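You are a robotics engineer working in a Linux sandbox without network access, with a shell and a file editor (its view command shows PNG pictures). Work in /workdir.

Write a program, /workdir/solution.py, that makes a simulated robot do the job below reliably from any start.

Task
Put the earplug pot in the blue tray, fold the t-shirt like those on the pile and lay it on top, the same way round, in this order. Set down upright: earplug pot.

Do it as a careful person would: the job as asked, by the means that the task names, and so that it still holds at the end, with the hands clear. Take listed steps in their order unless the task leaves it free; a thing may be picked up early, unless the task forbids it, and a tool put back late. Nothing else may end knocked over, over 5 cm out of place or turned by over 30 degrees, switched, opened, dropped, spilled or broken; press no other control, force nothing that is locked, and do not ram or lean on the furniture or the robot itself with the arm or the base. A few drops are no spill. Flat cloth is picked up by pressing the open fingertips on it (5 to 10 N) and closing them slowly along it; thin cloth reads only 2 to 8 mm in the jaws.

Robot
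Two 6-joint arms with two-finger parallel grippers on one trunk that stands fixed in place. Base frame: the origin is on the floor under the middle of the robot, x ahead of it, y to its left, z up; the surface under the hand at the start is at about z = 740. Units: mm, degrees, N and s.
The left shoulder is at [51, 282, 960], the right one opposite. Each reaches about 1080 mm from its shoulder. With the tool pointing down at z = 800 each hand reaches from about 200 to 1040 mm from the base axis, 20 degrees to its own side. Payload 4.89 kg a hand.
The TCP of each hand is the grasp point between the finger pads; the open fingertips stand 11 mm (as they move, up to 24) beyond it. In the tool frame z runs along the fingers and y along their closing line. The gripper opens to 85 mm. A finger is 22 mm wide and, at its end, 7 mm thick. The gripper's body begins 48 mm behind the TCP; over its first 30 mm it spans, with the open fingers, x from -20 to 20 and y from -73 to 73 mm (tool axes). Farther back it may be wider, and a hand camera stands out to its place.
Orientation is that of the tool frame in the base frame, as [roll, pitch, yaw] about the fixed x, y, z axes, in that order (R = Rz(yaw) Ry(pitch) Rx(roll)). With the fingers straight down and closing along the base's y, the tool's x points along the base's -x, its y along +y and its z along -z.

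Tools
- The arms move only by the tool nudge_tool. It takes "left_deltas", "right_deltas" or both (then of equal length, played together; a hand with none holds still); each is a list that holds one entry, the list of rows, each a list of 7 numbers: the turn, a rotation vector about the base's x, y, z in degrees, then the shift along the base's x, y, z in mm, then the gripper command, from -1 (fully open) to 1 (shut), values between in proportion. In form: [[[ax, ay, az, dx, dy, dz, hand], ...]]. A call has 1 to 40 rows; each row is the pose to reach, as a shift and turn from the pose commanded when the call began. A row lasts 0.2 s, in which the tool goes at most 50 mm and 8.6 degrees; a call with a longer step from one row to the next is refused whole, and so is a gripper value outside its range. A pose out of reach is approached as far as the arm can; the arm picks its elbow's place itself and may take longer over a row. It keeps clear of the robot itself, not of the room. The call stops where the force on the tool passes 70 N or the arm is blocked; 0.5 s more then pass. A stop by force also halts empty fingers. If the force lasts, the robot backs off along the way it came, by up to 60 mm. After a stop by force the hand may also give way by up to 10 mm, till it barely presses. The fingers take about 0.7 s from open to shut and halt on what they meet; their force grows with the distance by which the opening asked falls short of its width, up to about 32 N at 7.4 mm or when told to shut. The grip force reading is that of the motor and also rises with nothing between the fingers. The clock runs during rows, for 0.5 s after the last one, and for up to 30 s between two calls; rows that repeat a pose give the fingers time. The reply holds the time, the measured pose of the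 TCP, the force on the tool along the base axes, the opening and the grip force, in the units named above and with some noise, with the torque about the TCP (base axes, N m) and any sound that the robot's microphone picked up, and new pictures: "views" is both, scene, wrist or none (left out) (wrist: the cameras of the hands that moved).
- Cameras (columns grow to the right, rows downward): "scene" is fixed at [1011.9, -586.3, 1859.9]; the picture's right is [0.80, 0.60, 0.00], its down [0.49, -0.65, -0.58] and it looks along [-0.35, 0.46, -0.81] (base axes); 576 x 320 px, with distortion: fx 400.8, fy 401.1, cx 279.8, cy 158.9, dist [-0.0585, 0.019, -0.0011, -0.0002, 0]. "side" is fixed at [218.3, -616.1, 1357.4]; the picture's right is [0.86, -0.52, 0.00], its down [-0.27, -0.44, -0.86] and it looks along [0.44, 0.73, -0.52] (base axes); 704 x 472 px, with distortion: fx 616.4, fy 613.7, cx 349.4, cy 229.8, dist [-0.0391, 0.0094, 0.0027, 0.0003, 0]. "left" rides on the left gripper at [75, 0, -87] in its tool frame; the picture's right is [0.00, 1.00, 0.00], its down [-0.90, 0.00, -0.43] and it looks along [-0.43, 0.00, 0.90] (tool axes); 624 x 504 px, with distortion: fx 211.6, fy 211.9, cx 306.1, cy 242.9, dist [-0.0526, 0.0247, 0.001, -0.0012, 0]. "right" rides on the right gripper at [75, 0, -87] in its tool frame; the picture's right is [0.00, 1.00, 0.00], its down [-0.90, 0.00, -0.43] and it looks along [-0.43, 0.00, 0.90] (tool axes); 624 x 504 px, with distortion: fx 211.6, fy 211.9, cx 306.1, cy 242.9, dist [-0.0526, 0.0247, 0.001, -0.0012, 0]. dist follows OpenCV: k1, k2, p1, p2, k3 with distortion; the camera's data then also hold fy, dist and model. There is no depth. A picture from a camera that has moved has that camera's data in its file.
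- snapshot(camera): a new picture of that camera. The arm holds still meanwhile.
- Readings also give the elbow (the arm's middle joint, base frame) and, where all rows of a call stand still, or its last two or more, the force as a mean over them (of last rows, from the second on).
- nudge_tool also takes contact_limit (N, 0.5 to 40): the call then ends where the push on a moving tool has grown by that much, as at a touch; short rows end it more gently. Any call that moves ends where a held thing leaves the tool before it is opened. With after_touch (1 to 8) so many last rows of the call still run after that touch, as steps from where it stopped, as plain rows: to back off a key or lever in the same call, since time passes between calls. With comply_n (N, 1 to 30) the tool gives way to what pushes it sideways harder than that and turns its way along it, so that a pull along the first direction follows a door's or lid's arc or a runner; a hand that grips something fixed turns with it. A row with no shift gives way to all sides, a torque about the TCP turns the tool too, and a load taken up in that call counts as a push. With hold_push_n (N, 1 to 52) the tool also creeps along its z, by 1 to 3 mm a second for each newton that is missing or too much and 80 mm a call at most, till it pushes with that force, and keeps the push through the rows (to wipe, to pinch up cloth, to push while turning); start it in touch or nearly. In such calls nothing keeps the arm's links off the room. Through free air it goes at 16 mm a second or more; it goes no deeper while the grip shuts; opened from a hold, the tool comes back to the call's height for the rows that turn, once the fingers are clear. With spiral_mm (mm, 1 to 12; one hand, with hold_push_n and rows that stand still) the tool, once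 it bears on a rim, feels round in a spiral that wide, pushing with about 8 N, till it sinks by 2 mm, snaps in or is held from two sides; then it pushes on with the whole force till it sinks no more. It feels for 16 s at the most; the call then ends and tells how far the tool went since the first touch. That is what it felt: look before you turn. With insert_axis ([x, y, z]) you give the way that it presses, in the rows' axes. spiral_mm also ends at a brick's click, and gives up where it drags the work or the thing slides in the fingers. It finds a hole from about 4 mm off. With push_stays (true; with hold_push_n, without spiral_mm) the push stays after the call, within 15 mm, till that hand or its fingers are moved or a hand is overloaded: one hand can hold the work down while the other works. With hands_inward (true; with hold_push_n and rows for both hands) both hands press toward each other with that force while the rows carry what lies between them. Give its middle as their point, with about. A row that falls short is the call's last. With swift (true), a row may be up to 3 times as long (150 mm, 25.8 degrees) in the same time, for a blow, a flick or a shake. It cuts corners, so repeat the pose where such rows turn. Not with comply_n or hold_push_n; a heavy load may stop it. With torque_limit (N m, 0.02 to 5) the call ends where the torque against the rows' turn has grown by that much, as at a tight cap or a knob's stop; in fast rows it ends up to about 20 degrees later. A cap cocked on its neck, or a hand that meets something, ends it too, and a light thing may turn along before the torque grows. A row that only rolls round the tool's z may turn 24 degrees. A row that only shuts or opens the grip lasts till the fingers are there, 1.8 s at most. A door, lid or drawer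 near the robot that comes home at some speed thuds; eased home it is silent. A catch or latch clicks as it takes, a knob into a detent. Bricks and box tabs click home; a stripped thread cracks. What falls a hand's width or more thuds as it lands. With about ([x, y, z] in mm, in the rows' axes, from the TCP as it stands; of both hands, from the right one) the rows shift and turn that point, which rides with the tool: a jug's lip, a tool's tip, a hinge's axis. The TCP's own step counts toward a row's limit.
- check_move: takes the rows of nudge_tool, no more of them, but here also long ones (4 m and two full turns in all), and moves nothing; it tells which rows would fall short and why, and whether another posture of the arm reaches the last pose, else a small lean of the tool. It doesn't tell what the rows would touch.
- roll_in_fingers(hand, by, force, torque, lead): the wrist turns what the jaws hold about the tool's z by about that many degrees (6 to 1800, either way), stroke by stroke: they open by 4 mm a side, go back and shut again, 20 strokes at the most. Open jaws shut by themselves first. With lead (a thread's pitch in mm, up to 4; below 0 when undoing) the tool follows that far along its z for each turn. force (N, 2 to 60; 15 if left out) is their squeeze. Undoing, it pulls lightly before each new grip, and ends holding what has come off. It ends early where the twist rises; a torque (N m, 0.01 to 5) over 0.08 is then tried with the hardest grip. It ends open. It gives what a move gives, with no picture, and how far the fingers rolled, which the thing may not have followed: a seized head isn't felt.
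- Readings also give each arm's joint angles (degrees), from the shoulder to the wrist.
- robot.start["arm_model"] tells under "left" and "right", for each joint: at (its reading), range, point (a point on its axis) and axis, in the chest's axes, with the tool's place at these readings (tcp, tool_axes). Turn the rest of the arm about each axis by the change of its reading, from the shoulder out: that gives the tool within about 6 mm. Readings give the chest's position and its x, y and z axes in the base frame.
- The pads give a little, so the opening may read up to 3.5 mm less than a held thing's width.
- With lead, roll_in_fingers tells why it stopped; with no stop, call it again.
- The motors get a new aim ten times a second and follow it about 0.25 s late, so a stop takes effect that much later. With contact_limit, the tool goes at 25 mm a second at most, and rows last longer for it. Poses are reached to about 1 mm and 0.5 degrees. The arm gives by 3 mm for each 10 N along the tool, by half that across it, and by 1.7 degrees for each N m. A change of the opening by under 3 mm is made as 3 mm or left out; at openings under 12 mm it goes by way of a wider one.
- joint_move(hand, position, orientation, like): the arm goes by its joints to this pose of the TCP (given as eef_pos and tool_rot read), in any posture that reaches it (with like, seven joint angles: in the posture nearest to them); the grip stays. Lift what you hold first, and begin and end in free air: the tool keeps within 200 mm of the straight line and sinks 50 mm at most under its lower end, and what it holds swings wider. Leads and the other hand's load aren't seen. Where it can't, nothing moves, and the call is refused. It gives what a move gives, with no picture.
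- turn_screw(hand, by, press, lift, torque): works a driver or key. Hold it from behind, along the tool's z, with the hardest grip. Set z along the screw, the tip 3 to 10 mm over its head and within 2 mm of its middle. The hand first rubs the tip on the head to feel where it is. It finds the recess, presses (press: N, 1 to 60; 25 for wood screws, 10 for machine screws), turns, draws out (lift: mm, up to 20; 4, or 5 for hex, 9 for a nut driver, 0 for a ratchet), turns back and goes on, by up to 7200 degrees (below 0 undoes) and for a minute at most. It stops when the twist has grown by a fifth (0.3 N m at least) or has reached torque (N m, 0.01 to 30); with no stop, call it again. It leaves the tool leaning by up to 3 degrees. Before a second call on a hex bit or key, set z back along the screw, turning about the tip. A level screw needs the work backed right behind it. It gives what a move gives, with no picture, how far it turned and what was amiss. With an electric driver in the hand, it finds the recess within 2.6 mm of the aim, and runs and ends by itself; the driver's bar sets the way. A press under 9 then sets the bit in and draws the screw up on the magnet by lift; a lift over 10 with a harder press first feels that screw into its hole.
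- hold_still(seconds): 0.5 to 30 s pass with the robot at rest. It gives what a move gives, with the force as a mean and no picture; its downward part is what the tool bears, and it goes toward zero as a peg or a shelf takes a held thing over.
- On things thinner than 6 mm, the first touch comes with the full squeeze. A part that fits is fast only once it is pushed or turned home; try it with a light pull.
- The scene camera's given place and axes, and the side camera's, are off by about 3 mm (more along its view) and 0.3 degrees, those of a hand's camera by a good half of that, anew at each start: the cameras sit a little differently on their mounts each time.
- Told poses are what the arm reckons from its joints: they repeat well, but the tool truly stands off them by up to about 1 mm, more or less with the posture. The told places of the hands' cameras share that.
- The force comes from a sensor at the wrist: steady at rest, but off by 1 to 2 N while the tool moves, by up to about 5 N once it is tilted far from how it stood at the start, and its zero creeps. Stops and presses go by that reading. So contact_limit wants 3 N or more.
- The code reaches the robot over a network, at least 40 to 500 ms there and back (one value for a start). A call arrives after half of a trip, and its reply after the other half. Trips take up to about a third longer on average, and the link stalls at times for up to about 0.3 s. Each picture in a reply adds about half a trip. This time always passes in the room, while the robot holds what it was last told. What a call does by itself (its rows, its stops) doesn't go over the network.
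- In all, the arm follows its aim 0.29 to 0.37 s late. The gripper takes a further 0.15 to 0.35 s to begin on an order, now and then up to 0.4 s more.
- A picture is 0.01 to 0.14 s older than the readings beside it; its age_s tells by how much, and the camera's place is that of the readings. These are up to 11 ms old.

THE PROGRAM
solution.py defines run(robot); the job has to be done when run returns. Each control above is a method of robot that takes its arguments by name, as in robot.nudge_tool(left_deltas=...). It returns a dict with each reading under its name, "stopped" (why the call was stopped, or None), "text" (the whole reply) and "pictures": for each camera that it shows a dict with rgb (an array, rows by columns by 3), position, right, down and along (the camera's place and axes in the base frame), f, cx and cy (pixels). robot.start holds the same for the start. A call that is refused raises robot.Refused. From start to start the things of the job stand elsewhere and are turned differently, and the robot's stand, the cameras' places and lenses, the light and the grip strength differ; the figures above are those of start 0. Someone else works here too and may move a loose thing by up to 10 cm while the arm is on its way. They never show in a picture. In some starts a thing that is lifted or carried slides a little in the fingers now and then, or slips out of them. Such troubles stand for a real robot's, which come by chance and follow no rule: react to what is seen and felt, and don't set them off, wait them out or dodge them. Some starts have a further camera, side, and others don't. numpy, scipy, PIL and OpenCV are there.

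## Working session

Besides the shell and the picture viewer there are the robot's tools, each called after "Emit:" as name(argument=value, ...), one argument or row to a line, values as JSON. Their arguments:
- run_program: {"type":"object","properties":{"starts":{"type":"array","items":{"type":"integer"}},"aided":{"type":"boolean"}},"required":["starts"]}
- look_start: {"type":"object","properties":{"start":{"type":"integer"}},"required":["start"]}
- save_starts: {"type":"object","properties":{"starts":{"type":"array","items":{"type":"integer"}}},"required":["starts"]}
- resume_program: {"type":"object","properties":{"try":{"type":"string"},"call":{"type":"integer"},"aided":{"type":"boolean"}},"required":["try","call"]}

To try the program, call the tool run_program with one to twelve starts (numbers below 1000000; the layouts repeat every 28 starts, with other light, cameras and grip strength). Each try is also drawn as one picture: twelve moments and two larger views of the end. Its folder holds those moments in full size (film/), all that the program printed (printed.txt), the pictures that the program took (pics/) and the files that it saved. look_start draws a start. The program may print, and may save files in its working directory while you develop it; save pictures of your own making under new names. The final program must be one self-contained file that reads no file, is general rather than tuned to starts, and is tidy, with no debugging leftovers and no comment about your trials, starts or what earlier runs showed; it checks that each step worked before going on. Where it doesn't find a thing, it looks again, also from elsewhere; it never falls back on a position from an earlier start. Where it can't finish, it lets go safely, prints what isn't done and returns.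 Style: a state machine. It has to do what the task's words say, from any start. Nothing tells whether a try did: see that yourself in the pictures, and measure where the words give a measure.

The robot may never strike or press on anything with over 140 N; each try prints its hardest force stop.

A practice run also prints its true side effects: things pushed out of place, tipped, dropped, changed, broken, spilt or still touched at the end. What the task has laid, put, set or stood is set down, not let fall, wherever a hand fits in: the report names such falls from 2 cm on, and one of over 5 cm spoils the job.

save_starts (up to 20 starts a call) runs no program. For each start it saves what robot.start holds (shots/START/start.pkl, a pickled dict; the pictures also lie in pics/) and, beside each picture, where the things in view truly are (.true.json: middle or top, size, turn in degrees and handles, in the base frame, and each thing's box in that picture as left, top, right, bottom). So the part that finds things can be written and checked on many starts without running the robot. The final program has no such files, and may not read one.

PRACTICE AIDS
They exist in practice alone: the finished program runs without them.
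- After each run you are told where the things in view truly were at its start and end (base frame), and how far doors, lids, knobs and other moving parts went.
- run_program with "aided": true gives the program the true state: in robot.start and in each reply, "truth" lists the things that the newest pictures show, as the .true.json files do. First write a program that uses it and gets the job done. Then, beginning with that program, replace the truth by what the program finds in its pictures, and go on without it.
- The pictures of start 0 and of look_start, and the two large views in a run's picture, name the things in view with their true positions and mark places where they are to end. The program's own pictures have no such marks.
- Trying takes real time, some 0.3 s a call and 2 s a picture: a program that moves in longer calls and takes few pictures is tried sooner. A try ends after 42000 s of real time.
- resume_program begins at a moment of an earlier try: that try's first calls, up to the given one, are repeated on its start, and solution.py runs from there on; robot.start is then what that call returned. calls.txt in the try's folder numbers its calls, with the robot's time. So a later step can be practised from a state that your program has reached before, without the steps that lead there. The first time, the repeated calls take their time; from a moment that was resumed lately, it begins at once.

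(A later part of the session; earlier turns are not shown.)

View /workdir/dev/o.png

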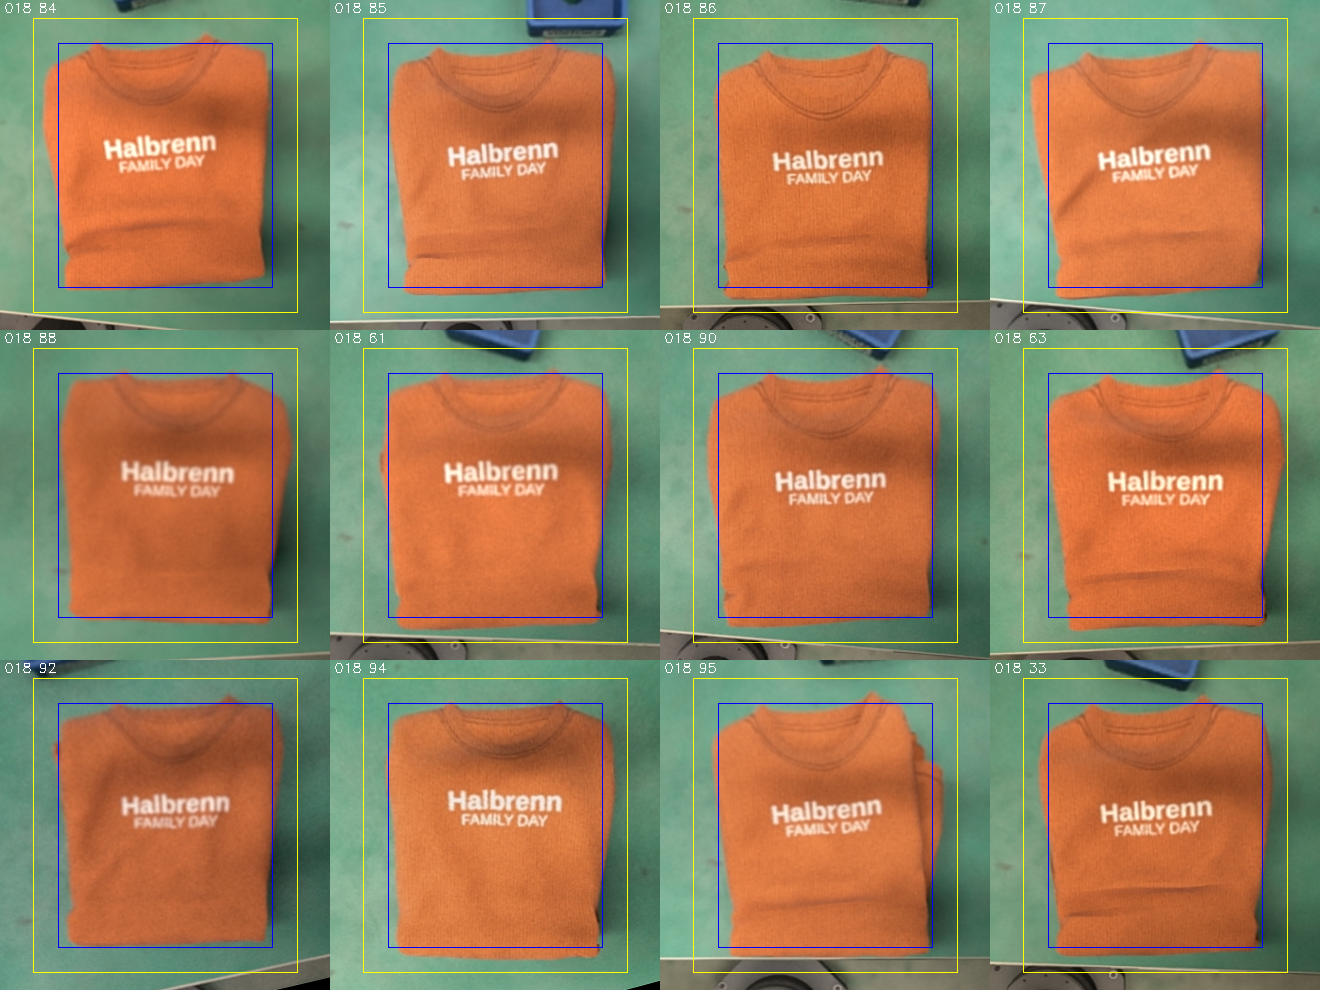

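```bash
cd /workdir/dev/f; wc -l *.py; cat a_see.py
```

```text
  485 a_see.py
  180 b_move.py
  556 c_job.py
   72 inst.py
   14 mk.py
 1307 total
"""Puts the earplug pot in the blue tray, folds the t-shirt like those on the pile and lays it on top.

Lengths are in mm and angles in degrees, in the robot's base frame. The states of the job (class Job):

    survey
    seek_pot -> aim_at_pot -> grip_pot -> carry_pot (or right_pot, if it lies) -> set_pot -> leave_pot -> seek_pot
    view_shirt -> fold_side -> check_side (for each side) -> fold_half -> check_half
    turn_round -> lift_pack -> lay_pack -> check_pile -> seek_pot (a last look at the tray)
"""
from collections import Counter
from contextlib import suppress

import cv2
import numpy as np
from scipy.spatial import cKDTree
from scipy.spatial.transform import Rotation

# The robot
HANDS = ("left", "right")
SHOULDER_AXIS = {"left": np.array([60.0, 420.0]), "right": np.array([60.0, -420.0])}
SHOULDER_Z = 960.0
NEAREST, FARTHEST = 178.0, 792.0  # usable distance from shoulder to wrist
OPEN = 85.0
TIP = 24.0  # from the TCP to the shut fingertips
LOOKOUTS = (((600, 520), (700, -200)), ((700, 200), (800, -350)), ((800, 350), (500, -300)), ((500, 300), (650, -550)))

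# The things
TABLE_Z = 740.0
POT_WIDTH, POT_HEIGHT, LID_HEIGHT = 33.0, 52.0, 10.0
POT_GRIP = POT_WIDTH - 6
TRAY_WIDTH, TRAY_HEIGHT, TRAY_FLOOR = 108.0, 35.0, 4.0
PILE_AREA = 100e3  # a pile shows smaller than this, an open shirt larger

# Handling the cloth
EDGE_INSET, FOLD_INSET = 26.0, 38.0  # how far a pinch begins inside a plain edge and inside a fold
HANG_SLACK = 6.0  # a side fold opens while the shirt hangs, so it is made this much narrower than the pile
HEM_LINE, SLEEVE_LINE = -1.0, 10.0  # from the wanted edge to the line that each hand folds about
HEM_SHORT = 18.0  # the hem is laid this far short of the shoulders
LAY_SPREAD, LAY_STRETCH = 78.0, 3.0  # each hand's distance from the shirt's middle, and how far it draws it taut
LAY_END = 31.0  # from the fold to the fingertips, once the shirt is laid
NEAT = 25.0  # how far a neatly folded shirt may be off the pile's size and edges

POT = "putting the earplug pot in the blue tray"
FOLD = "folding the t-shirt"
LAY = "laying the t-shirt neatly on the pile"


# Plane geometry

def unit(v):
    v = np.asarray(v, float)
    return v / np.linalg.norm(v)


def heading(degrees):
    return np.array([np.cos(np.radians(degrees)), np.sin(np.radians(degrees))])


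def bearing(v):
    return float(np.degrees(np.arctan2(v[1], v[0])))


def wrap(degrees, period=360.0):
    return (degrees + period / 2) % period - period / 2


def distance(a, b):
    return float(np.linalg.norm(np.subtract(a, b)))


class Frame:
    """A place and direction on the bench: u runs along it, v to its left."""

    def __init__(self, origin, yaw):
        self.origin, self.yaw = np.array(origin[:2], float), float(wrap(yaw))
        self.axes = np.array([heading(yaw), heading(yaw + 90)])

    def local(self, xy):
        return (np.asarray(xy, float)[..., :2] - self.origin) @ self.axes.T

    def world(self, uv):
        return self.origin + np.asarray(uv, float) @ self.axes

    def moved(self, uv, turn=0.0):
        return Frame(self.world(uv), self.yaw + turn)


def area(outline):
    return abs(cv2.contourArea(outline.astype(np.float32)))


def centroid(outline):
    m = cv2.moments(outline.astype(np.float32))
    return np.array([m["m10"], m["m01"]]) / m["m00"]


def fill(outline):
    """The share of its smallest rectangle that a patch covers."""
    return area(outline) / np.prod(cv2.minAreaRect(outline.astype(np.float32))[1])


def gap(points, outline):
    """The least distance of any of the points from a patch, below 0 inside it."""
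    ring = outline.astype(np.float32)
    return -max(cv2.pointPolygonTest(ring, (float(x), float(y)), True) for x, y in np.reshape(points, (-1, 2)))


def square(frame, length, width):
    return frame.world(np.array([[1, 1], [-1, 1], [-1, -1], [1, -1]]) * [length / 2, width / 2])


def level_grid(frame, half_u, half_v, step):
    u, v = np.meshgrid(np.arange(-half_u, half_u + 0.1, step), np.arange(-half_v, half_v + 0.1, step), indexing="ij")
    return frame.world(np.c_[u.ravel(), v.ravel()]), u.shape


def resample(outline, step=2.0):
    ring = np.vstack([outline, outline[:1]])
    run_length = np.r_[0, np.cumsum(np.linalg.norm(np.diff(ring, axis=0), axis=1))]
    at = np.arange(0, run_length[-1], step)
    return np.c_[np.interp(at, run_length, ring[:, 0]), np.interp(at, run_length, ring[:, 1])]


def fit_line(x, y):
    """Slope and offset of a line through the points, heedless of strays."""
    weight = np.ones(len(x))
    for _ in range(8):
        line = np.polyfit(x, y, 1, w=weight)
        weight = 1 / np.sqrt(1 + ((y - np.polyval(line, x)) / 2.0) ** 2)
    return line


def box_of(outline, yaw):
    """The frame (at the middle, nearest to yaw), length and width of a roughly square patch."""
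    frame = Frame(centroid(outline), yaw + wrap(cv2.minAreaRect(outline.astype(np.float32))[2] - yaw, 90))
    for _ in range(2):
        u, v = frame.local(outline).T
        flank = np.abs(u - (u.max() + u.min()) / 2) < 0.36 * np.ptp(u)
        left, right = (fit_line(u[flank & side], v[flank & side]) for side in (v > 0, v < 0))
        slope, offset = (left + right) / 2
        end = np.abs(v) < 0.4 * (left[1] - right[1])
        back, front = np.percentile(u[end & (u < 0)], 25), np.percentile(u[end & (u > 0)], 75)
        frame = frame.moved(((back + front) / 2, offset), np.degrees(np.arctan(slope)))
    return frame, float(front - back), float(left[1] - right[1])


def raggedness(outline, frame, width):
    """How far the front edge of a square patch strays from a straight line."""
    u, v = frame.local(outline).T
    edge = (u > 0) & (np.abs(v) < 0.42 * width)
    return float(np.std(u[edge] - np.polyval(np.polyfit(v[edge], u[edge], 1), v[edge])))


def collar_offset(outline, frame):
    """How far left of the middle the collar, whose two points stand out most, lies on a folded shirt's front edge."""
    u, v = frame.local(outline).T
    zones = (np.abs(v - at) < 28 for at in (57, -57))
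    return float(np.mean([v[zone][u[zone].argmax()] for zone in zones]))


def over_bench(xy):
    return 200 < xy[0] < 1200 and abs(xy[1]) < 900


# Cameras and colours

def lens(pic):
    matrix = np.array([[pic["f"], 0, pic["cx"]], [0, pic.get("fy", pic["f"]), pic["cy"]], [0, 0, 1.0]])
    return matrix, np.array(pic.get("dist", np.zeros(5)), float)


def camera_axes(pic):
    return np.array([pic["right"], pic["down"], pic["along"]], float)


def on_level(pic, pixels, z):
    """Where the pixels' rays meet the level z."""
    flat = cv2.undistortPoints(np.asarray(pixels, np.float64).reshape(-1, 1, 2), *lens(pic))[:, 0]
    rays, eye = np.c_[flat, np.ones(len(flat))] @ camera_axes(pic), np.asarray(pic["position"], float)
    return eye[:2] + rays[:, :2] * ((z - eye[2]) / np.minimum(rays[:, 2], -0.05))[:, None]


def to_pixels(pic, points):
    seen = (np.asarray(points, float).reshape(-1, 3) - pic["position"]) @ camera_axes(pic).T
    seen[:, 2] = np.maximum(seen[:, 2], 1.0)
    return cv2.projectPoints(seen, np.zeros(3), np.zeros(3), *lens(pic))[0][:, 0]


def sample(pic, image, xy, z):
    """What an image, laid over the picture, shows at places of the level z."""
    at = to_pixels(pic, np.c_[xy, np.full(len(xy), z)]).astype(np.float32).reshape(1, -1, 2)
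    return cv2.remap(image.astype(np.float32), at, None, cv2.INTER_LINEAR)[0]


def smoothed(pic):
    return cv2.GaussianBlur(pic["rgb"].astype(np.float32), (0, 0), 0.7)


def morph(mask, operation, size):
    return cv2.morphologyEx(mask.astype(np.uint8), operation, np.ones((size, size), np.uint8))


def patches(mask, least):
    contours = cv2.findContours(mask.astype(np.uint8), cv2.RETR_EXTERNAL, cv2.CHAIN_APPROX_NONE)[0]
    return [c[:, 0].astype(float) for c in contours if cv2.contourArea(c) >= least]


def colours(pic):
    """Masks of a picture's pixels by hue, which shade hardly changes; body and lid are the pot's."""
    red, green, blue = cv2.split(smoothed(pic) + 1)
    greenish = (green > 1.15 * red + 5) & (green > blue + 2)
    bench_hue = np.median((green / blue)[greenish]) if greenish.any() else 1.25
    tray = (blue > 1.12 * green + 3) & (blue > 1.3 * red + 3)
    walled = np.zeros(tray.shape, np.uint8)
    for contour in patches(tray, 100):
        cv2.fillConvexPoly(walled, cv2.convexHull(contour.astype(np.int32)), 1)
    walled = (morph(walled, cv2.MORPH_ERODE, 5) > 0) & ~tray
    body = (green > 1.35 * red + 4) & ((green > 1.28 * bench_hue * blue + 2) | walled)
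    body |= (green > 1.85 * bench_hue * blue + 2) & (red < 1.6 * green) & (green < 110)
    dark = (green < 55) & ~body & ~tray
    warmest = np.where(green < 115, 1.7, 1.25)
    lid = (red > 0.87 * green) & (red < warmest * green) & (blue > 0.68 * green) & (blue < 1.12 * green) & ~dark
    return dict(bench=greenish & ~body, body=body, tray=tray, dark=dark, lid=lid, cloth=red > 1.3 * green + 15)


# Seeing the tray and the pot

def fit_tray(pic, around):
    """The tray's frame, from a square fitted to what shows as tray and as bench; None if none fits."""
    xy, shape = level_grid(Frame(around, 0), 200, 200, 2.5)
    masks = colours(pic)
    blue, bench = ([sample(pic, masks[name], xy, TABLE_Z + z) > 0.5 for z in (TRAY_HEIGHT, 3.0)]
                   for name in ("tray", "bench"))
    votes = (np.float32(blue[0] & blue[1]) - (bench[0] | bench[1])).reshape(shape)
    cells, cells_shape = level_grid(Frame((0, 0), 0), 90, 90, 2.5)
    best = (-np.inf, None, None)
    for yaw in np.arange(-45, 45, 5.0):
        off = np.abs(Frame((0, 0), yaw).local(cells)).max(1).reshape(cells_shape) - TRAY_WIDTH / 2
        inside = (off <= 0).astype(np.float32)
        score = cv2.filter2D(votes, -1, inside - ((off > 0) & (off < 10)), borderType=cv2.BORDER_CONSTANT)
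        if score.max() > best[0]:
            best = score.max(), Frame(xy[score.argmax()], yaw), inside.sum()
    return best[1] if best[0] > 0.5 * best[2] else None


def find_tray(pics):
    """The tray's frame, from the nearest camera that shows a blue patch of its size; None if none does."""
    seen = []
    for pic in pics:
        for contour in patches(colours(pic)["tray"], 100):
            plan = on_level(pic, cv2.convexHull(contour.astype(np.float32))[:, 0], TABLE_Z + TRAY_HEIGHT / 2)
            if 0.4 < area(plan) / TRAY_WIDTH ** 2 < 2.6 and over_bench(centroid(plan)):
                seen.append((pic, centroid(plan)))
    seen.sort(key=lambda sight: distance(sight[0]["position"], np.r_[sight[1], TABLE_Z]))
    return next(filter(None, (fit_tray(*sight) for sight in seen)), None)


class Pot:
    """The pot's place; lying is the bearing from its foot to its lid, or None while it stands."""

    def __init__(self, xy, lying=None):
        self.xy, self.lying = np.array(xy, float), lying

    @property
    def stands(self):
        return self.lying is None

    def silhouettes(self, pic):
        """The pixel outlines of body and lid, the farther one first."""
        if self.stands:
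            middle, axes = np.r_[self.xy, TABLE_Z + POT_HEIGHT / 2], np.eye(3)
        else:
            middle = np.r_[self.xy, TABLE_Z + POT_WIDTH / 2]
            axes = np.array([[0, 0, 1], [*heading(self.lying + 90), 0], [*heading(self.lying), 0]])
        ring = POT_WIDTH / 2 * heading(np.arange(0, 360, 30)).T @ axes[:2]
        levels = np.array([0, POT_HEIGHT - LID_HEIGHT, POT_HEIGHT]) - POT_HEIGHT / 2
        pixels = to_pixels(pic, middle + levels[:, None, None] * axes[2] + ring).astype(np.float32)
        parts = [("body", cv2.convexHull(pixels[:24])[:, 0]), ("lid", cv2.convexHull(pixels[12:])[:, 0])]
        return parts if (pic["position"] - middle) @ axes[2] > levels[1] else parts[::-1]

    def match(self, pic, masks):
        """How many pixels speak for this pose less those against it, and the share of body and lid that shows."""
        parts = self.silhouettes(pic)
        corners = np.vstack([outline for _, outline in parts])
        low, high = np.floor(corners.min(0)).astype(int) - 3, np.ceil(corners.max(0)).astype(int) + 4
        if low.min() < 0 or (high > pic["rgb"].shape[1::-1]).any():
            return -np.inf, 0.0
        window = np.s_[low[1]:high[1], low[0]:high[0]]
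        drawn = np.zeros((high - low)[::-1], np.uint8)
        for name, outline in parts:
            cv2.fillConvexPoly(drawn, np.round((outline - low) * 8).astype(np.int32), 1 + (name == "lid"), shift=3)
        hits = [masks[name][window][drawn == k] for k, name in ((1, "body"), (2, "lid"))]
        spilt = masks["lid"][window][(drawn == 0) & (morph(drawn, cv2.MORPH_DILATE, 7) > 0)]
        score = sum(2 * h.sum() - h.size for h in hits) + masks["dark"][window][drawn > 0].sum() - spilt.sum()
        return float(score), min(h.sum() / (h.size + 3) for h in hits)

    def fitted(self, pic, masks):
        """The best match near this pose, and the pose that has it."""
        pot, best = self, self.match(pic, masks)
        for step in (8, 8, 4, 4, 2, 1):
            moves = [Pot(pot.xy + step * heading(a), pot.lying) for a in range(0, 360, 60)]
            if not pot.stands:
                moves += [Pot(pot.xy, pot.lying + 2 * step * sign) for sign in (1, -1)]
            for move in moves:
                match = move.match(pic, masks)
                if match > best:
                    pot, best = move, match
        return best, pot


def find_pot(pics):
    """The pot as the picture that shows it best has it; None if it isn't seen."""
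    found = []
    for pic in pics:
        masks = colours(pic)
        near_lid = morph(masks["lid"], cv2.MORPH_DILATE, 9) > 0
        for contour in sorted(patches(masks["body"], 8), key=area)[-6:]:
            xy = on_level(pic, centroid(contour), TABLE_Z + POT_WIDTH / 2)[0]
            if over_bench(xy) and near_lid[tuple(contour[:, ::-1].astype(int).T)].any():
                guesses = (Pot(xy + 5 * heading(a), a) for a in range(0, 360, 20))
                lying = max(guesses, key=lambda guess: guess.match(pic, masks)[::-1])
                (score, shown), pot = max((p.fitted(pic, masks) for p in (Pot(xy), lying)), key=lambda fit: fit[0])
                if score > 20 and shown > 0.3:
                    found.append((score, pot))
    return max(found, key=lambda fit: fit[0])[1] if found else None


# Seeing the cloth

def cloth_contours(pic):
    """Pixel contours of the reddish patches that are largely of the cloth's full colour, or too bright to tell."""
    red, green, _ = cv2.split(smoothed(pic))
    excess = red - green
    ratio = excess / (red + green + 20)
    reddish = morph((ratio > 0.06) & (excess > 25), cv2.MORPH_OPEN, 5)
    labels = cv2.connectedComponents(reddish)[1]
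    full = (reddish > 0) & ((ratio > 0.2) | (red > 244))
    core = (np.bincount(labels.ravel(), full.ravel()) > 0.4 * np.bincount(labels.ravel()))[labels]
    if core.sum() < 200:
        return []
    zoom = dict(dsize=None, fx=2, fy=2, interpolation=cv2.INTER_LINEAR)
    near = cv2.resize(morph(core, cv2.MORPH_DILATE, 15), **zoom) > 0
    mask = (cv2.resize(excess, **zoom) > 0.25 * np.median(excess[core])) & near
    return [contour / 2 - 0.25 for contour in patches(morph(mask, cv2.MORPH_CLOSE, 3), 2000)]


def cloth_outlines(pic, z):
    outlines = [resample(on_level(pic, contour, z)) for contour in cloth_contours(pic)]
    return [o for o in outlines if len(o) > 50 and area(o) > 5000 and over_bench(centroid(o))]


def nearest_outline(pic, z, xy):
    outlines = [o for o in cloth_outlines(pic, z) if area(o) > 15e3]
    return min(outlines, key=lambda o: distance(centroid(o), xy), default=None)


def find_piles(pics):
    """Pairs of a smaller patch of cloth, by its rough place, and an open shirt's outline beside it, likeliest first."""
    spreads = [o for pic in pics for o in cloth_outlines(pic, TABLE_Z + 3) if PILE_AREA < area(o) < 3 * PILE_AREA]
    piles = [o for pic in pics for o in cloth_outlines(pic, TABLE_Z + 45) if 15e3 < area(o) < PILE_AREA]
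    pairs = []
    for pile in sorted(piles, key=lambda o: -min(area(o), 50e3) * fill(o) ** 2):
        beside = [spread for spread in spreads if gap(centroid(pile), spread) > 60]
        if beside:
            pairs.append((centroid(pile), max(beside, key=area)))
    return pairs


def cut_off(pic, outline, z):
    """How much of a patch's outline runs along the fingers or the picture's border."""
    hidden = morph(colours(pic)["dark"], cv2.MORPH_OPEN, 13)
    hidden[[0, -1]] = hidden[:, [0, -1]] = 1
    return float(np.mean(sample(pic, morph(hidden, cv2.MORPH_DILATE, 7), outline, z) > 0.5))


def shifted(before, after):
    """The share of the cloth that lies elsewhere in a fixed camera's later picture."""
    was, now = colours(before), colours(after)
    bared, covered = (was["cloth"] & now["bench"]).sum(), (was["bench"] & now["cloth"]).sum()
    return min(bared, covered) / (was["cloth"].sum() + 1)


def bench_edge(pic, hem):
    """How near to the robot the bench reaches in front of the hem's frame."""
    bench, edges = colours(pic)["bench"], []
    for across in range(-240, 241, 60):
        line = hem.world((-6, across)) - np.outer(np.arange(0, 200, 4.0), [1, 0])
        off = np.convolve(sample(pic, bench, line, TABLE_Z) < 0.5, np.ones(3), "valid") == 3
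        edges.append(line[off.argmax() if off.any() else -1, 0])
    return float(np.median(edges))


class FlatShirt:
    """The spread shirt in its own frame, whose origin is the middle of the hem."""

    def __init__(self, outline):
        middle, tree = centroid(outline), cKDTree(outline)

        def asymmetry(yaw):
            mirror = Frame(middle, yaw)
            return tree.query(mirror.world(mirror.local(outline[::6]) * [1, -1]))[0].mean()

        frame = Frame(middle, min(np.arange(0, 180, 3.0), key=asymmetry))
        uv = frame.local(outline)
        if uv[np.abs(uv[:, 1]).argmax(), 0] < 0:
            frame = frame.moved((0, 0), 180)
        for _ in range(2):
            u, v = frame.local(outline).T
            share = (u - u.min()) / np.ptp(u)
            body = (share > 0.08) & (share < 0.45)
            left, right = (fit_line(u[body & side], v[body & side]) for side in (v > 0, v < 0))
            slope, offset = (left + right) / 2
            hem = np.median(u[(share < 0.06) & (np.abs(v) < 0.8 * left[1])])
            frame = frame.moved((hem, offset + slope * hem), np.degrees(np.arctan(slope)))
        self.frame, self.shape = frame, frame.local(outline)
        self.asymmetry = asymmetry(frame.yaw)
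        self.half_width = float(left[1] - right[1]) / 2
        self.length = float(self.shape[:, 0].max())

    def cuff(self, side):
        """The upper and the lower corner of a sleeve's opening."""
        sleeve = self.shape[side * self.shape[:, 1] > self.half_width + 12]
        return sleeve[(sleeve @ [0.2, side]).argmax()], sleeve[(sleeve @ [-1.0, 0.15 * side]).argmax()]

    def follow(self, outline, keep):
        """Moves the frame so that the kept part of the shape lies on the outline."""
        part, tree = self.shape[keep][::2], cKDTree(outline)
        for scale in (30, 30, 20, 20, 10, 10, 6, 6, 4, 4, 4, 3, 3, 3):
            points = self.frame.world(part)
            miss, index = tree.query(points)
            along = np.roll(outline, -3, 0)[index] - np.roll(outline, 3, 0)[index]
            normal = along[:, ::-1] * [1, -1] / (np.linalg.norm(along, axis=1, keepdims=True) + 1e-9)
            arm = points - self.frame.origin
            rows = np.c_[normal, arm[:, 0] * normal[:, 1] - arm[:, 1] * normal[:, 0]]
            weight = 1 / (1 + (miss / scale) ** 2)
            error = np.sum((outline[index] - points) * normal, 1)
            step = np.linalg.lstsq(rows * weight[:, None], error * weight, rcond=None)[0]
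            self.frame = Frame(self.frame.origin + step[:2], self.frame.yaw + np.degrees(step[2]))


def print_on(pic, frame, z):
    """Places of the level z round the frame, and how plainly each shows white print on cloth."""
    xy, shape = level_grid(frame, 81, 81, 3)
    rgb = sample(pic, pic["rgb"], xy, z).reshape(*shape, 3)
    pale = rgb[..., 1] / (rgb[..., 0] + 1)
    other = morph((pale > 1.1) | (rgb[..., 0] < 70), cv2.MORPH_DILATE, 7) > 0
    white = np.where(other, 0, np.maximum(pale - np.median(pale) - 0.08, 0))
    return xy, cv2.GaussianBlur(white, (0, 0), 1.2).ravel()


def print_frame(pic, frame, z):
    """The frame at the print's middle that runs across its lines, nearest to the given one; None without print."""
    xy, white = print_on(pic, frame, z)
    if white.sum() < 10:
        return None
    lines = np.linalg.eigh(np.cov(xy.T, aweights=white))[1][:, 1]
    return Frame(np.average(xy, 0, white), frame.yaw + wrap(bearing(lines) + 90 - frame.yaw, 180))


def print_level(pics, frame):
    """The height at which two pictures show the print at the same place; None if there is none."""
    levels = np.arange(TABLE_Z + 6, TABLE_Z + 160, 2.0)
    pairs = ([print_on(pic, frame, z)[1] for pic in pics] for z in levels)
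    likeness = [a @ b / (np.linalg.norm(a) * np.linalg.norm(b) + 1e-9) for a, b in pairs]
    return float(levels[np.argmax(likeness)]) if max(likeness) > 0.8 else None


def neckline(pic, frame, z):
    """How plainly a collar's arc shows at the front of a folded shirt."""
    u, radius, angle = np.meshgrid(np.arange(80, 136, 5.0), np.arange(40, 92, 4.0),
                                   np.radians(np.arange(-60, 61, 6.0)), indexing="ij")
    xy = frame.world(np.c_[(u - radius * np.cos(angle)).ravel(), (radius * np.sin(angle)).ravel()])
    red = np.log(sample(pic, pic["rgb"][..., 0], xy, z) + 10).reshape(u.shape)
    return float(np.percentile(red[:, 2:] - red[:, :-2], 25, axis=2).max())


def collar_first(pic, frame, z):
    """A folded shirt's frame, turned by quarters so that it points to the collar; None if it isn't face up."""
    printed = print_frame(pic, frame, z)
    if printed is None:
        return None
    turn = 90 * round(wrap(printed.yaw - frame.yaw) / 90)
    return max((frame.moved((0, 0), turn + half) for half in (0, 180)), key=lambda f: neckline(pic, f, z))
```

```bash
cd /workdir/dev/f; cat b_move.py; cat mk.py; cat inst.py
```

```text
# Moving the arms

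def leaning(lean):
    return Rotation.from_rotvec(np.radians([lean[1], -lean[0], 0.0]))


def attitude(yaw=0.0, lean=(0.0, 0.0)):
    """Fingers down, closing across yaw; lean (degrees, as a level vector) is where they point."""
    return leaning(lean) * Rotation.from_euler("xyz", [180, 0, 180 + yaw], degrees=True)


def closing_yaw(outward, near):
    """The yaw nearest to near at which the jaws close along the bearing outward."""
    return near + wrap(outward + 90 - near, 180)


class Way:
    """A waypoint of one hand: the place of the shut fingertips, the attitude and the opening."""

    def __init__(self, xy, z, turn, width=0.0):
        self.tip, self.turn, self.width = np.array([xy[0], xy[1], z], float), turn, float(width)

    @property
    def tcp(self):
        return self.tip - self.turn.apply([0, 0, TIP])

    def but(self, xy=None, z=None, turn=None, width=None, shift=(0, 0, 0)):
        way = Way(self.tip if xy is None else xy, self.tip[2] if z is None else z,
                  self.turn if turn is None else turn, self.width if width is None else width)
        way.tip += shift
        return way

    def over(self, z):
        return self.but(z=max(self.tip[2], z))

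    def along(self, length):
        return self.but(shift=self.turn.apply([0, 0, length]))

    def turn_to(self, other):
        """The rotation vector, in degrees, from this attitude to the other's."""
        return np.degrees((other.turn * self.turn.inv()).as_rotvec())

    def towards(self, other, share):
        turn = Rotation.from_rotvec(np.radians(self.turn_to(other)) * share) * self.turn
        tip = self.tip + (other.tip - self.tip) * share
        return Way(tip, tip[2], turn, self.width + (other.width - self.width) * share)


def stretch(hand, way):
    """The distance from the shoulder to the first wrist joint that this waypoint asks of the arm."""
    tool = way.turn.apply([0, 0, 1.0])
    wrist = way.tcp - 242 * tool - [*SHOULDER_AXIS[hand], SHOULDER_Z]
    aside = np.arcsin(min(1.0, 134 / np.linalg.norm(wrist[:2]))) * (1 if hand == "left" else -1)
    ahead = heading(bearing(wrist) + np.degrees(aside))
    back = unit(np.cross([-ahead[1], ahead[0], 0], tool))
    return float(np.hypot((wrist[:2] + 100 * back[:2]) @ ahead, wrist[2] + 100 * back[2]))


def in_reach(hand, way):
    return NEAREST < stretch(hand, way) < FARTHEST


def within_reach(hand, wanted):
    """The waypoint with the least added lean, to or from the shoulder, that brings it within the arm's reach."""
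    radial = unit(wanted.tip[:2] - SHOULDER_AXIS[hand])
    sign = 1 if stretch(hand, wanted) > (NEAREST + FARTHEST) / 2 else -1
    for more in np.arange(0, 50, 1.5):
        way = wanted.but(turn=leaning(sign * more * radial) * wanted.turn)
        if in_reach(hand, way):
            break
    return way


def reaching(hand, xy, z, yaw, lean=(0.0, 0.0), width=0.0):
    return within_reach(hand, Way(xy, z, attitude(yaw, lean), width))


def eye_over(hand, xy, height):
    """The open hand with its camera at that height over a place of the bench."""
    return reaching(hand, np.add(xy, [75, 0]), TABLE_Z + height - 87 - TIP, 0, width=OPEN)


def aslant(pot, lean):
    """The hand at a lying pot, leaning away from the lid; at a lean of 90 degrees less the pot stands."""
    yaw, middle = pot.lying + 180, (POT_WIDTH if lean > 0 else POT_HEIGHT) / 2
    return Way(pot.xy, TABLE_Z + 3 + middle, attitude(yaw, lean * heading(yaw)), 56).along(9)


def swing(count):
    """The steps of a fold: the share of the flap that is still outside (1 to -1) and the share done (0 to 1)."""
    share = np.linspace(0, 1, count + 1)[1:]
    outside = 0.5 * np.cos(np.pi * share) + 0.5 - share
    return list(zip(outside, (1 - outside) / 2))


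class Arms:
    """Both arms, moved through waypoints; reply is the robot's latest."""

    ROW_SECONDS, MOST_ROWS = 0.2, 40

    def __init__(self, robot):
        self.robot, self.reply = robot, robot.start
        self.asked = {hand: self.width(hand) for hand in HANDS}

    def width(self, hand):
        return float(self.reply[hand + "_grip_width"])

    def grip(self, hand):
        return float(self.reply[hand + "_grasp_force"])

    def picture(self, camera):
        return self.reply["pictures"][camera]

    def pictures(self):
        return list(self.reply["pictures"].values())

    def now(self, hand):
        turn = Rotation.from_euler("xyz", self.reply[hand + "_tool_rot"], degrees=True)
        tip = np.array(self.reply[hand + "_eef_pos"], float) + turn.apply([0, 0, TIP])
        return Way(tip, tip[2], turn, self.asked[hand])

    def is_at(self, hand, way):
        now = self.now(hand)
        return distance(now.tip, way.tip) < 14 and np.linalg.norm(now.turn_to(way)) < 10

    def steps(self, paths, speed, spin, grip_speed):
        """The paths cut into rows, so that the hands pass their waypoints together."""
        at = {hand: self.now(hand) for hand in paths}
        steps = {hand: [] for hand in paths}
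        for k in range(max(map(len, paths.values()))):
            goal = {hand: path[min(k, len(path) - 1)] for hand, path in paths.items()}
            seconds = max(max(distance(goal[h].tcp, at[h].tcp) / speed, np.linalg.norm(at[h].turn_to(goal[h])) / spin,
                              abs(goal[h].width - at[h].width) / grip_speed) for h in paths)
            count = max(1, int(np.ceil(seconds / self.ROW_SECONDS - 0.02)))
            for hand in paths:
                steps[hand] += [at[hand].towards(goal[hand], (i + 1) / count) for i in range(count)]
            at = goal
        return steps

    @staticmethod
    def row(start, way):
        return np.r_[start.turn_to(way), way.tcp - start.tcp, np.clip(1 - 2 * way.width / OPEN, -1, 1)].tolist()

    def move(self, paths, speed=230.0, spin=40.0, grip_speed=120.0, **options):
        """Plays the hands' waypoints together; tells whether the hands got to the last."""
        steps = self.steps(paths, speed, spin, grip_speed)
        at = {hand: self.now(hand) for hand in paths}
        for first in range(0, max(map(len, steps.values())), self.MOST_ROWS):
            part = {hand: ways[first:first + self.MOST_ROWS] for hand, ways in steps.items()}
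            deltas = {hand + "_deltas": [[self.row(at[hand], way) for way in part[hand]]] for hand in paths}
            self.reply = self.robot.nudge_tool(**deltas, **options)
            at = {hand: part[hand][-1] for hand in paths}
            self.asked.update({hand: at[hand].width for hand in paths})
            if self.reply["stopped"]:
                return False
        return all(self.is_at(hand, at[hand]) for hand in paths)

    def by_joints(self, hand, way):
        """Takes a free hand there in the posture nearest to the one it began in, if it can."""
        with suppress(self.robot.Refused):
            self.reply = self.robot.joint_move(hand=hand, position=way.tcp.tolist(),
                                               orientation=way.turn.as_euler("xyz", degrees=True).tolist(),
                                               like=list(self.robot.start[hand + "_joint angles"]))

    def travel(self, goals, **options):
        """Moves free hands, rising first and sinking last; one that finds no straight way goes by its joints."""
        clear, high = TABLE_Z + 100, TABLE_Z + 170
        for attempt in range(3):
            for hand, goal in goals.items():
                if attempt and not self.reply["stopped"] and not self.is_at(hand, goal):
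                    self.move({hand: [self.now(hand).over(high)]})
                    self.by_joints(hand, goal.over(high))
            paths = {hand: [self.now(hand).over(clear), goal.over(clear), goal] for hand, goal in goals.items()}
            if self.move(paths, **options):
                return True
            if self.reply["stopped"] and "left the tool" not in self.reply["stopped"]:
                break
        return False


# mk.py final | mk.py dev "{start: {CONST: value}}"
import sys,pickle,os
d=os.path.dirname(os.path.abspath(__file__))
s=''.join(open(f'{d}/{f}').read() for f in ('a_see.py','b_move.py','c_job.py'))
long=[i+1 for i,l in enumerate(s.split('\n')) if len(l)>120]
if long: print('long lines',long)
if sys.argv[1]=='dev':
    rows={}
    for k,v in (eval(sys.argv[2]) if len(sys.argv)>2 else {}).items():
        st=pickle.load(open(f'/workdir/shots/{k}/start.pkl','rb'))
        rows[(round(float(st['left_eef_pos'][0]),1),round(float(st['right_eef_pos'][1]),1),round(float(st['pictures']['scene']['f']),1))]=v
    s+=open(f'{d}/inst.py').read()+f'_TABLE = {rows!r}\n'
    if os.path.exists(f'{d}/extra.py'): s+=open(f'{d}/extra.py').read()
open('/workdir/solution.py','w').write(s)


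# ---- development instrumentation (not part of the final file) ----
import time as _time, sys as _sys, traceback as _tb, functools as _ft
_T0 = _time.time(); _LOG = open("log.txt", "w"); _SEEN = {}; VAR = {}
def _fmt(a):
    if isinstance(a, (float, np.floating)): return f"{a:.2f}" if abs(a) < 2 else f"{a:.1f}"
    if isinstance(a, np.ndarray): return str(np.round(a, 2 if a.size and np.abs(a).max() < 2 else 1).tolist())
    if isinstance(a, (list, tuple)): return "(" + ", ".join(map(_fmt, a)) + ")"
    if isinstance(a, dict): return "{" + ", ".join(f"{k}: {_fmt(v)}" for k, v in a.items()) + "}"
    if isinstance(a, Frame): return _fmt(a.origin) + " " + _fmt(a.yaw)
    return str(a)
def log(*a): print(*map(_fmt, a), file=_LOG, flush=True)
def truth(arms, name="small t-shirt"):
    return [{k[:3]: str(np.round(v).astype(int).tolist()).replace(" ", "") for k, v in t.items() if k in ("centre", "top_z", "own_corners", "corners", "neck")} for t in arms.reply.get("truth", []) if t["name"] == name]
def _tag():
    f, names = _sys._getframe(2), []
    while f:
        if f.f_code.co_name not in ("new", "run", "move", "travel", "<module>") and "self" in f.f_locals and isinstance(f.f_locals["self"], Job): names.append(f.f_code.co_name)
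        f = f.f_back
    return "/".join(names[:2][::-1])
_move = Arms.move
def move(self, paths, **k):
    tag = _tag()
    if tag in ("lift_pack/carry", "lay_pack/carry"): k["views"] = "both" if tag[1] == "a" and "speed" not in k else "scene"
    ok = _move(self, paths, **k); r = self.reply; goal = {h: p[-1] for h, p in paths.items()}
    log(f"  t={r['time']:.1f} ({_time.time()-_T0:.0f}) {tag}:", " | ".join(
        f"{h[0]} {np.round(self.now(h).tip).astype(int).tolist()} d{np.round(self.now(h).tip - goal[h].tip).astype(int).tolist()} s{stretch(h, goal[h]):.0f} F{r[h + '_wrist_force']} w{self.width(h)} g{self.grip(h)}".replace(", ", ",") for h in goal),
        "" if ok else "FAIL", (r["stopped"] or "")[:90], *[l for l in r["text"].split("\n") if any(k in l for k in ("short", "reach", "sound", "clear", "heard"))])
    if tag in ("lift_pack/carry", "lay_pack/carry"): log("hanging", truth(self))
    for t in r.get("truth", []):
        if t["name"] in ("earplug pot", "blue tray", "folded t-shirt") and (t["name"][0] != "f" or t["centre"][2] > 785):
            v = [round(x) for x in t["centre"]] + [t.get("tilt")]
            if t["name"] not in _SEEN or np.abs(np.subtract(v, _SEEN[t["name"]])).max() > 1:
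                log("      true", t["name"], v); _SEEN[t["name"]] = v
    return ok
Arms.move = move
def _hook(cls, name, after=None, state=False):
    old = getattr(cls, name)
    @_ft.wraps(old)
    def new(self, *a, **k):
        if state: log("==", name)
        try: r = old(self, *a, **k)
        except Exception:
            log(_tb.format_exc()); raise
        if after: after(self, r)
        return r
    setattr(cls, name, new)
def _edges(j):
    u, v = j.shirt.frame.local(j.outline).T
    return {s: [np.median(s * v[(s * v > 60) & (np.abs(u - at) < 25)]) for at in (45, 200, 360)] for s in (-1, 1)}
def _final(j, r):
    pic, pile, top = j.arms.picture("right"), j.pile, j.pile_top
    uv = pile.local(nearest_outline(pic, top + 12, pile.origin)); p = print_frame(pic, pile, top + 18)
    log("final", np.array([-uv.min(0), uv.max(0)]) - np.add(j.pile_size, 8) / 2, pile.local(p.origin), wrap(p.yaw - pile.yaw), j.done[LAY], truth(j.arms))
    log("full", [t for t in j.arms.reply.get("truth", []) if t["name"] == "small t-shirt"])
    with suppress(Exception): j.arms.robot.snapshot(camera="side")
_after = dict(seek_pot=lambda j, r: log("found", j.pot.xy, j.pot.lying, j.tray),
              aim_at_pot=lambda j, r: log("pot", j.pot and (j.pot.xy, j.pot.lying), "lean", j.pot_lean),
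              view_shirt=lambda j, r: log("shirt", j.shirt.frame, j.shirt.half_width, j.shirt.length, j.shirt.asymmetry, "bench", j.bench_from, "pull to", j.pull_to),
              check_side=lambda j, r: log("side", j.side if r.__name__ != "fold_side" else -1, j.shirt.frame, _edges(j), j.lines, truth(j.arms)),
              check_half=lambda j, r: log("folded", j.done[FOLD]), check_pile=_final)
for _n in "survey seek_pot aim_at_pot grip_pot right_pot carry_pot set_pot leave_pot view_shirt fold_side check_side fold_half check_half turn_round lift_pack lay_pack check_pile let_go".split():
    _hook(Job, _n, _after.get(_n), True)
_hook(Job, "measure_pile", lambda j, r: log("pile", j.pile, j.pile_size, j.pile_top, r))
_hook(Job, "see_pack", lambda j, r: log("pack", j.pack, j.pack_size, fill(j.outline), truth(j.arms)))
_hook(Arms, "by_joints", lambda a, r: log("joints"))
_run = run
def run(robot):
    key = np.array([robot.start["left_eef_pos"][0], robot.start["right_eef_pos"][1], robot.start["pictures"]["scene"]["f"]])
    VAR.update(next((v for k, v in _TABLE.items() if np.abs(key - k).max() <= .5), {})); globals().update(VAR); log("variant", VAR)
    _run(robot)
```

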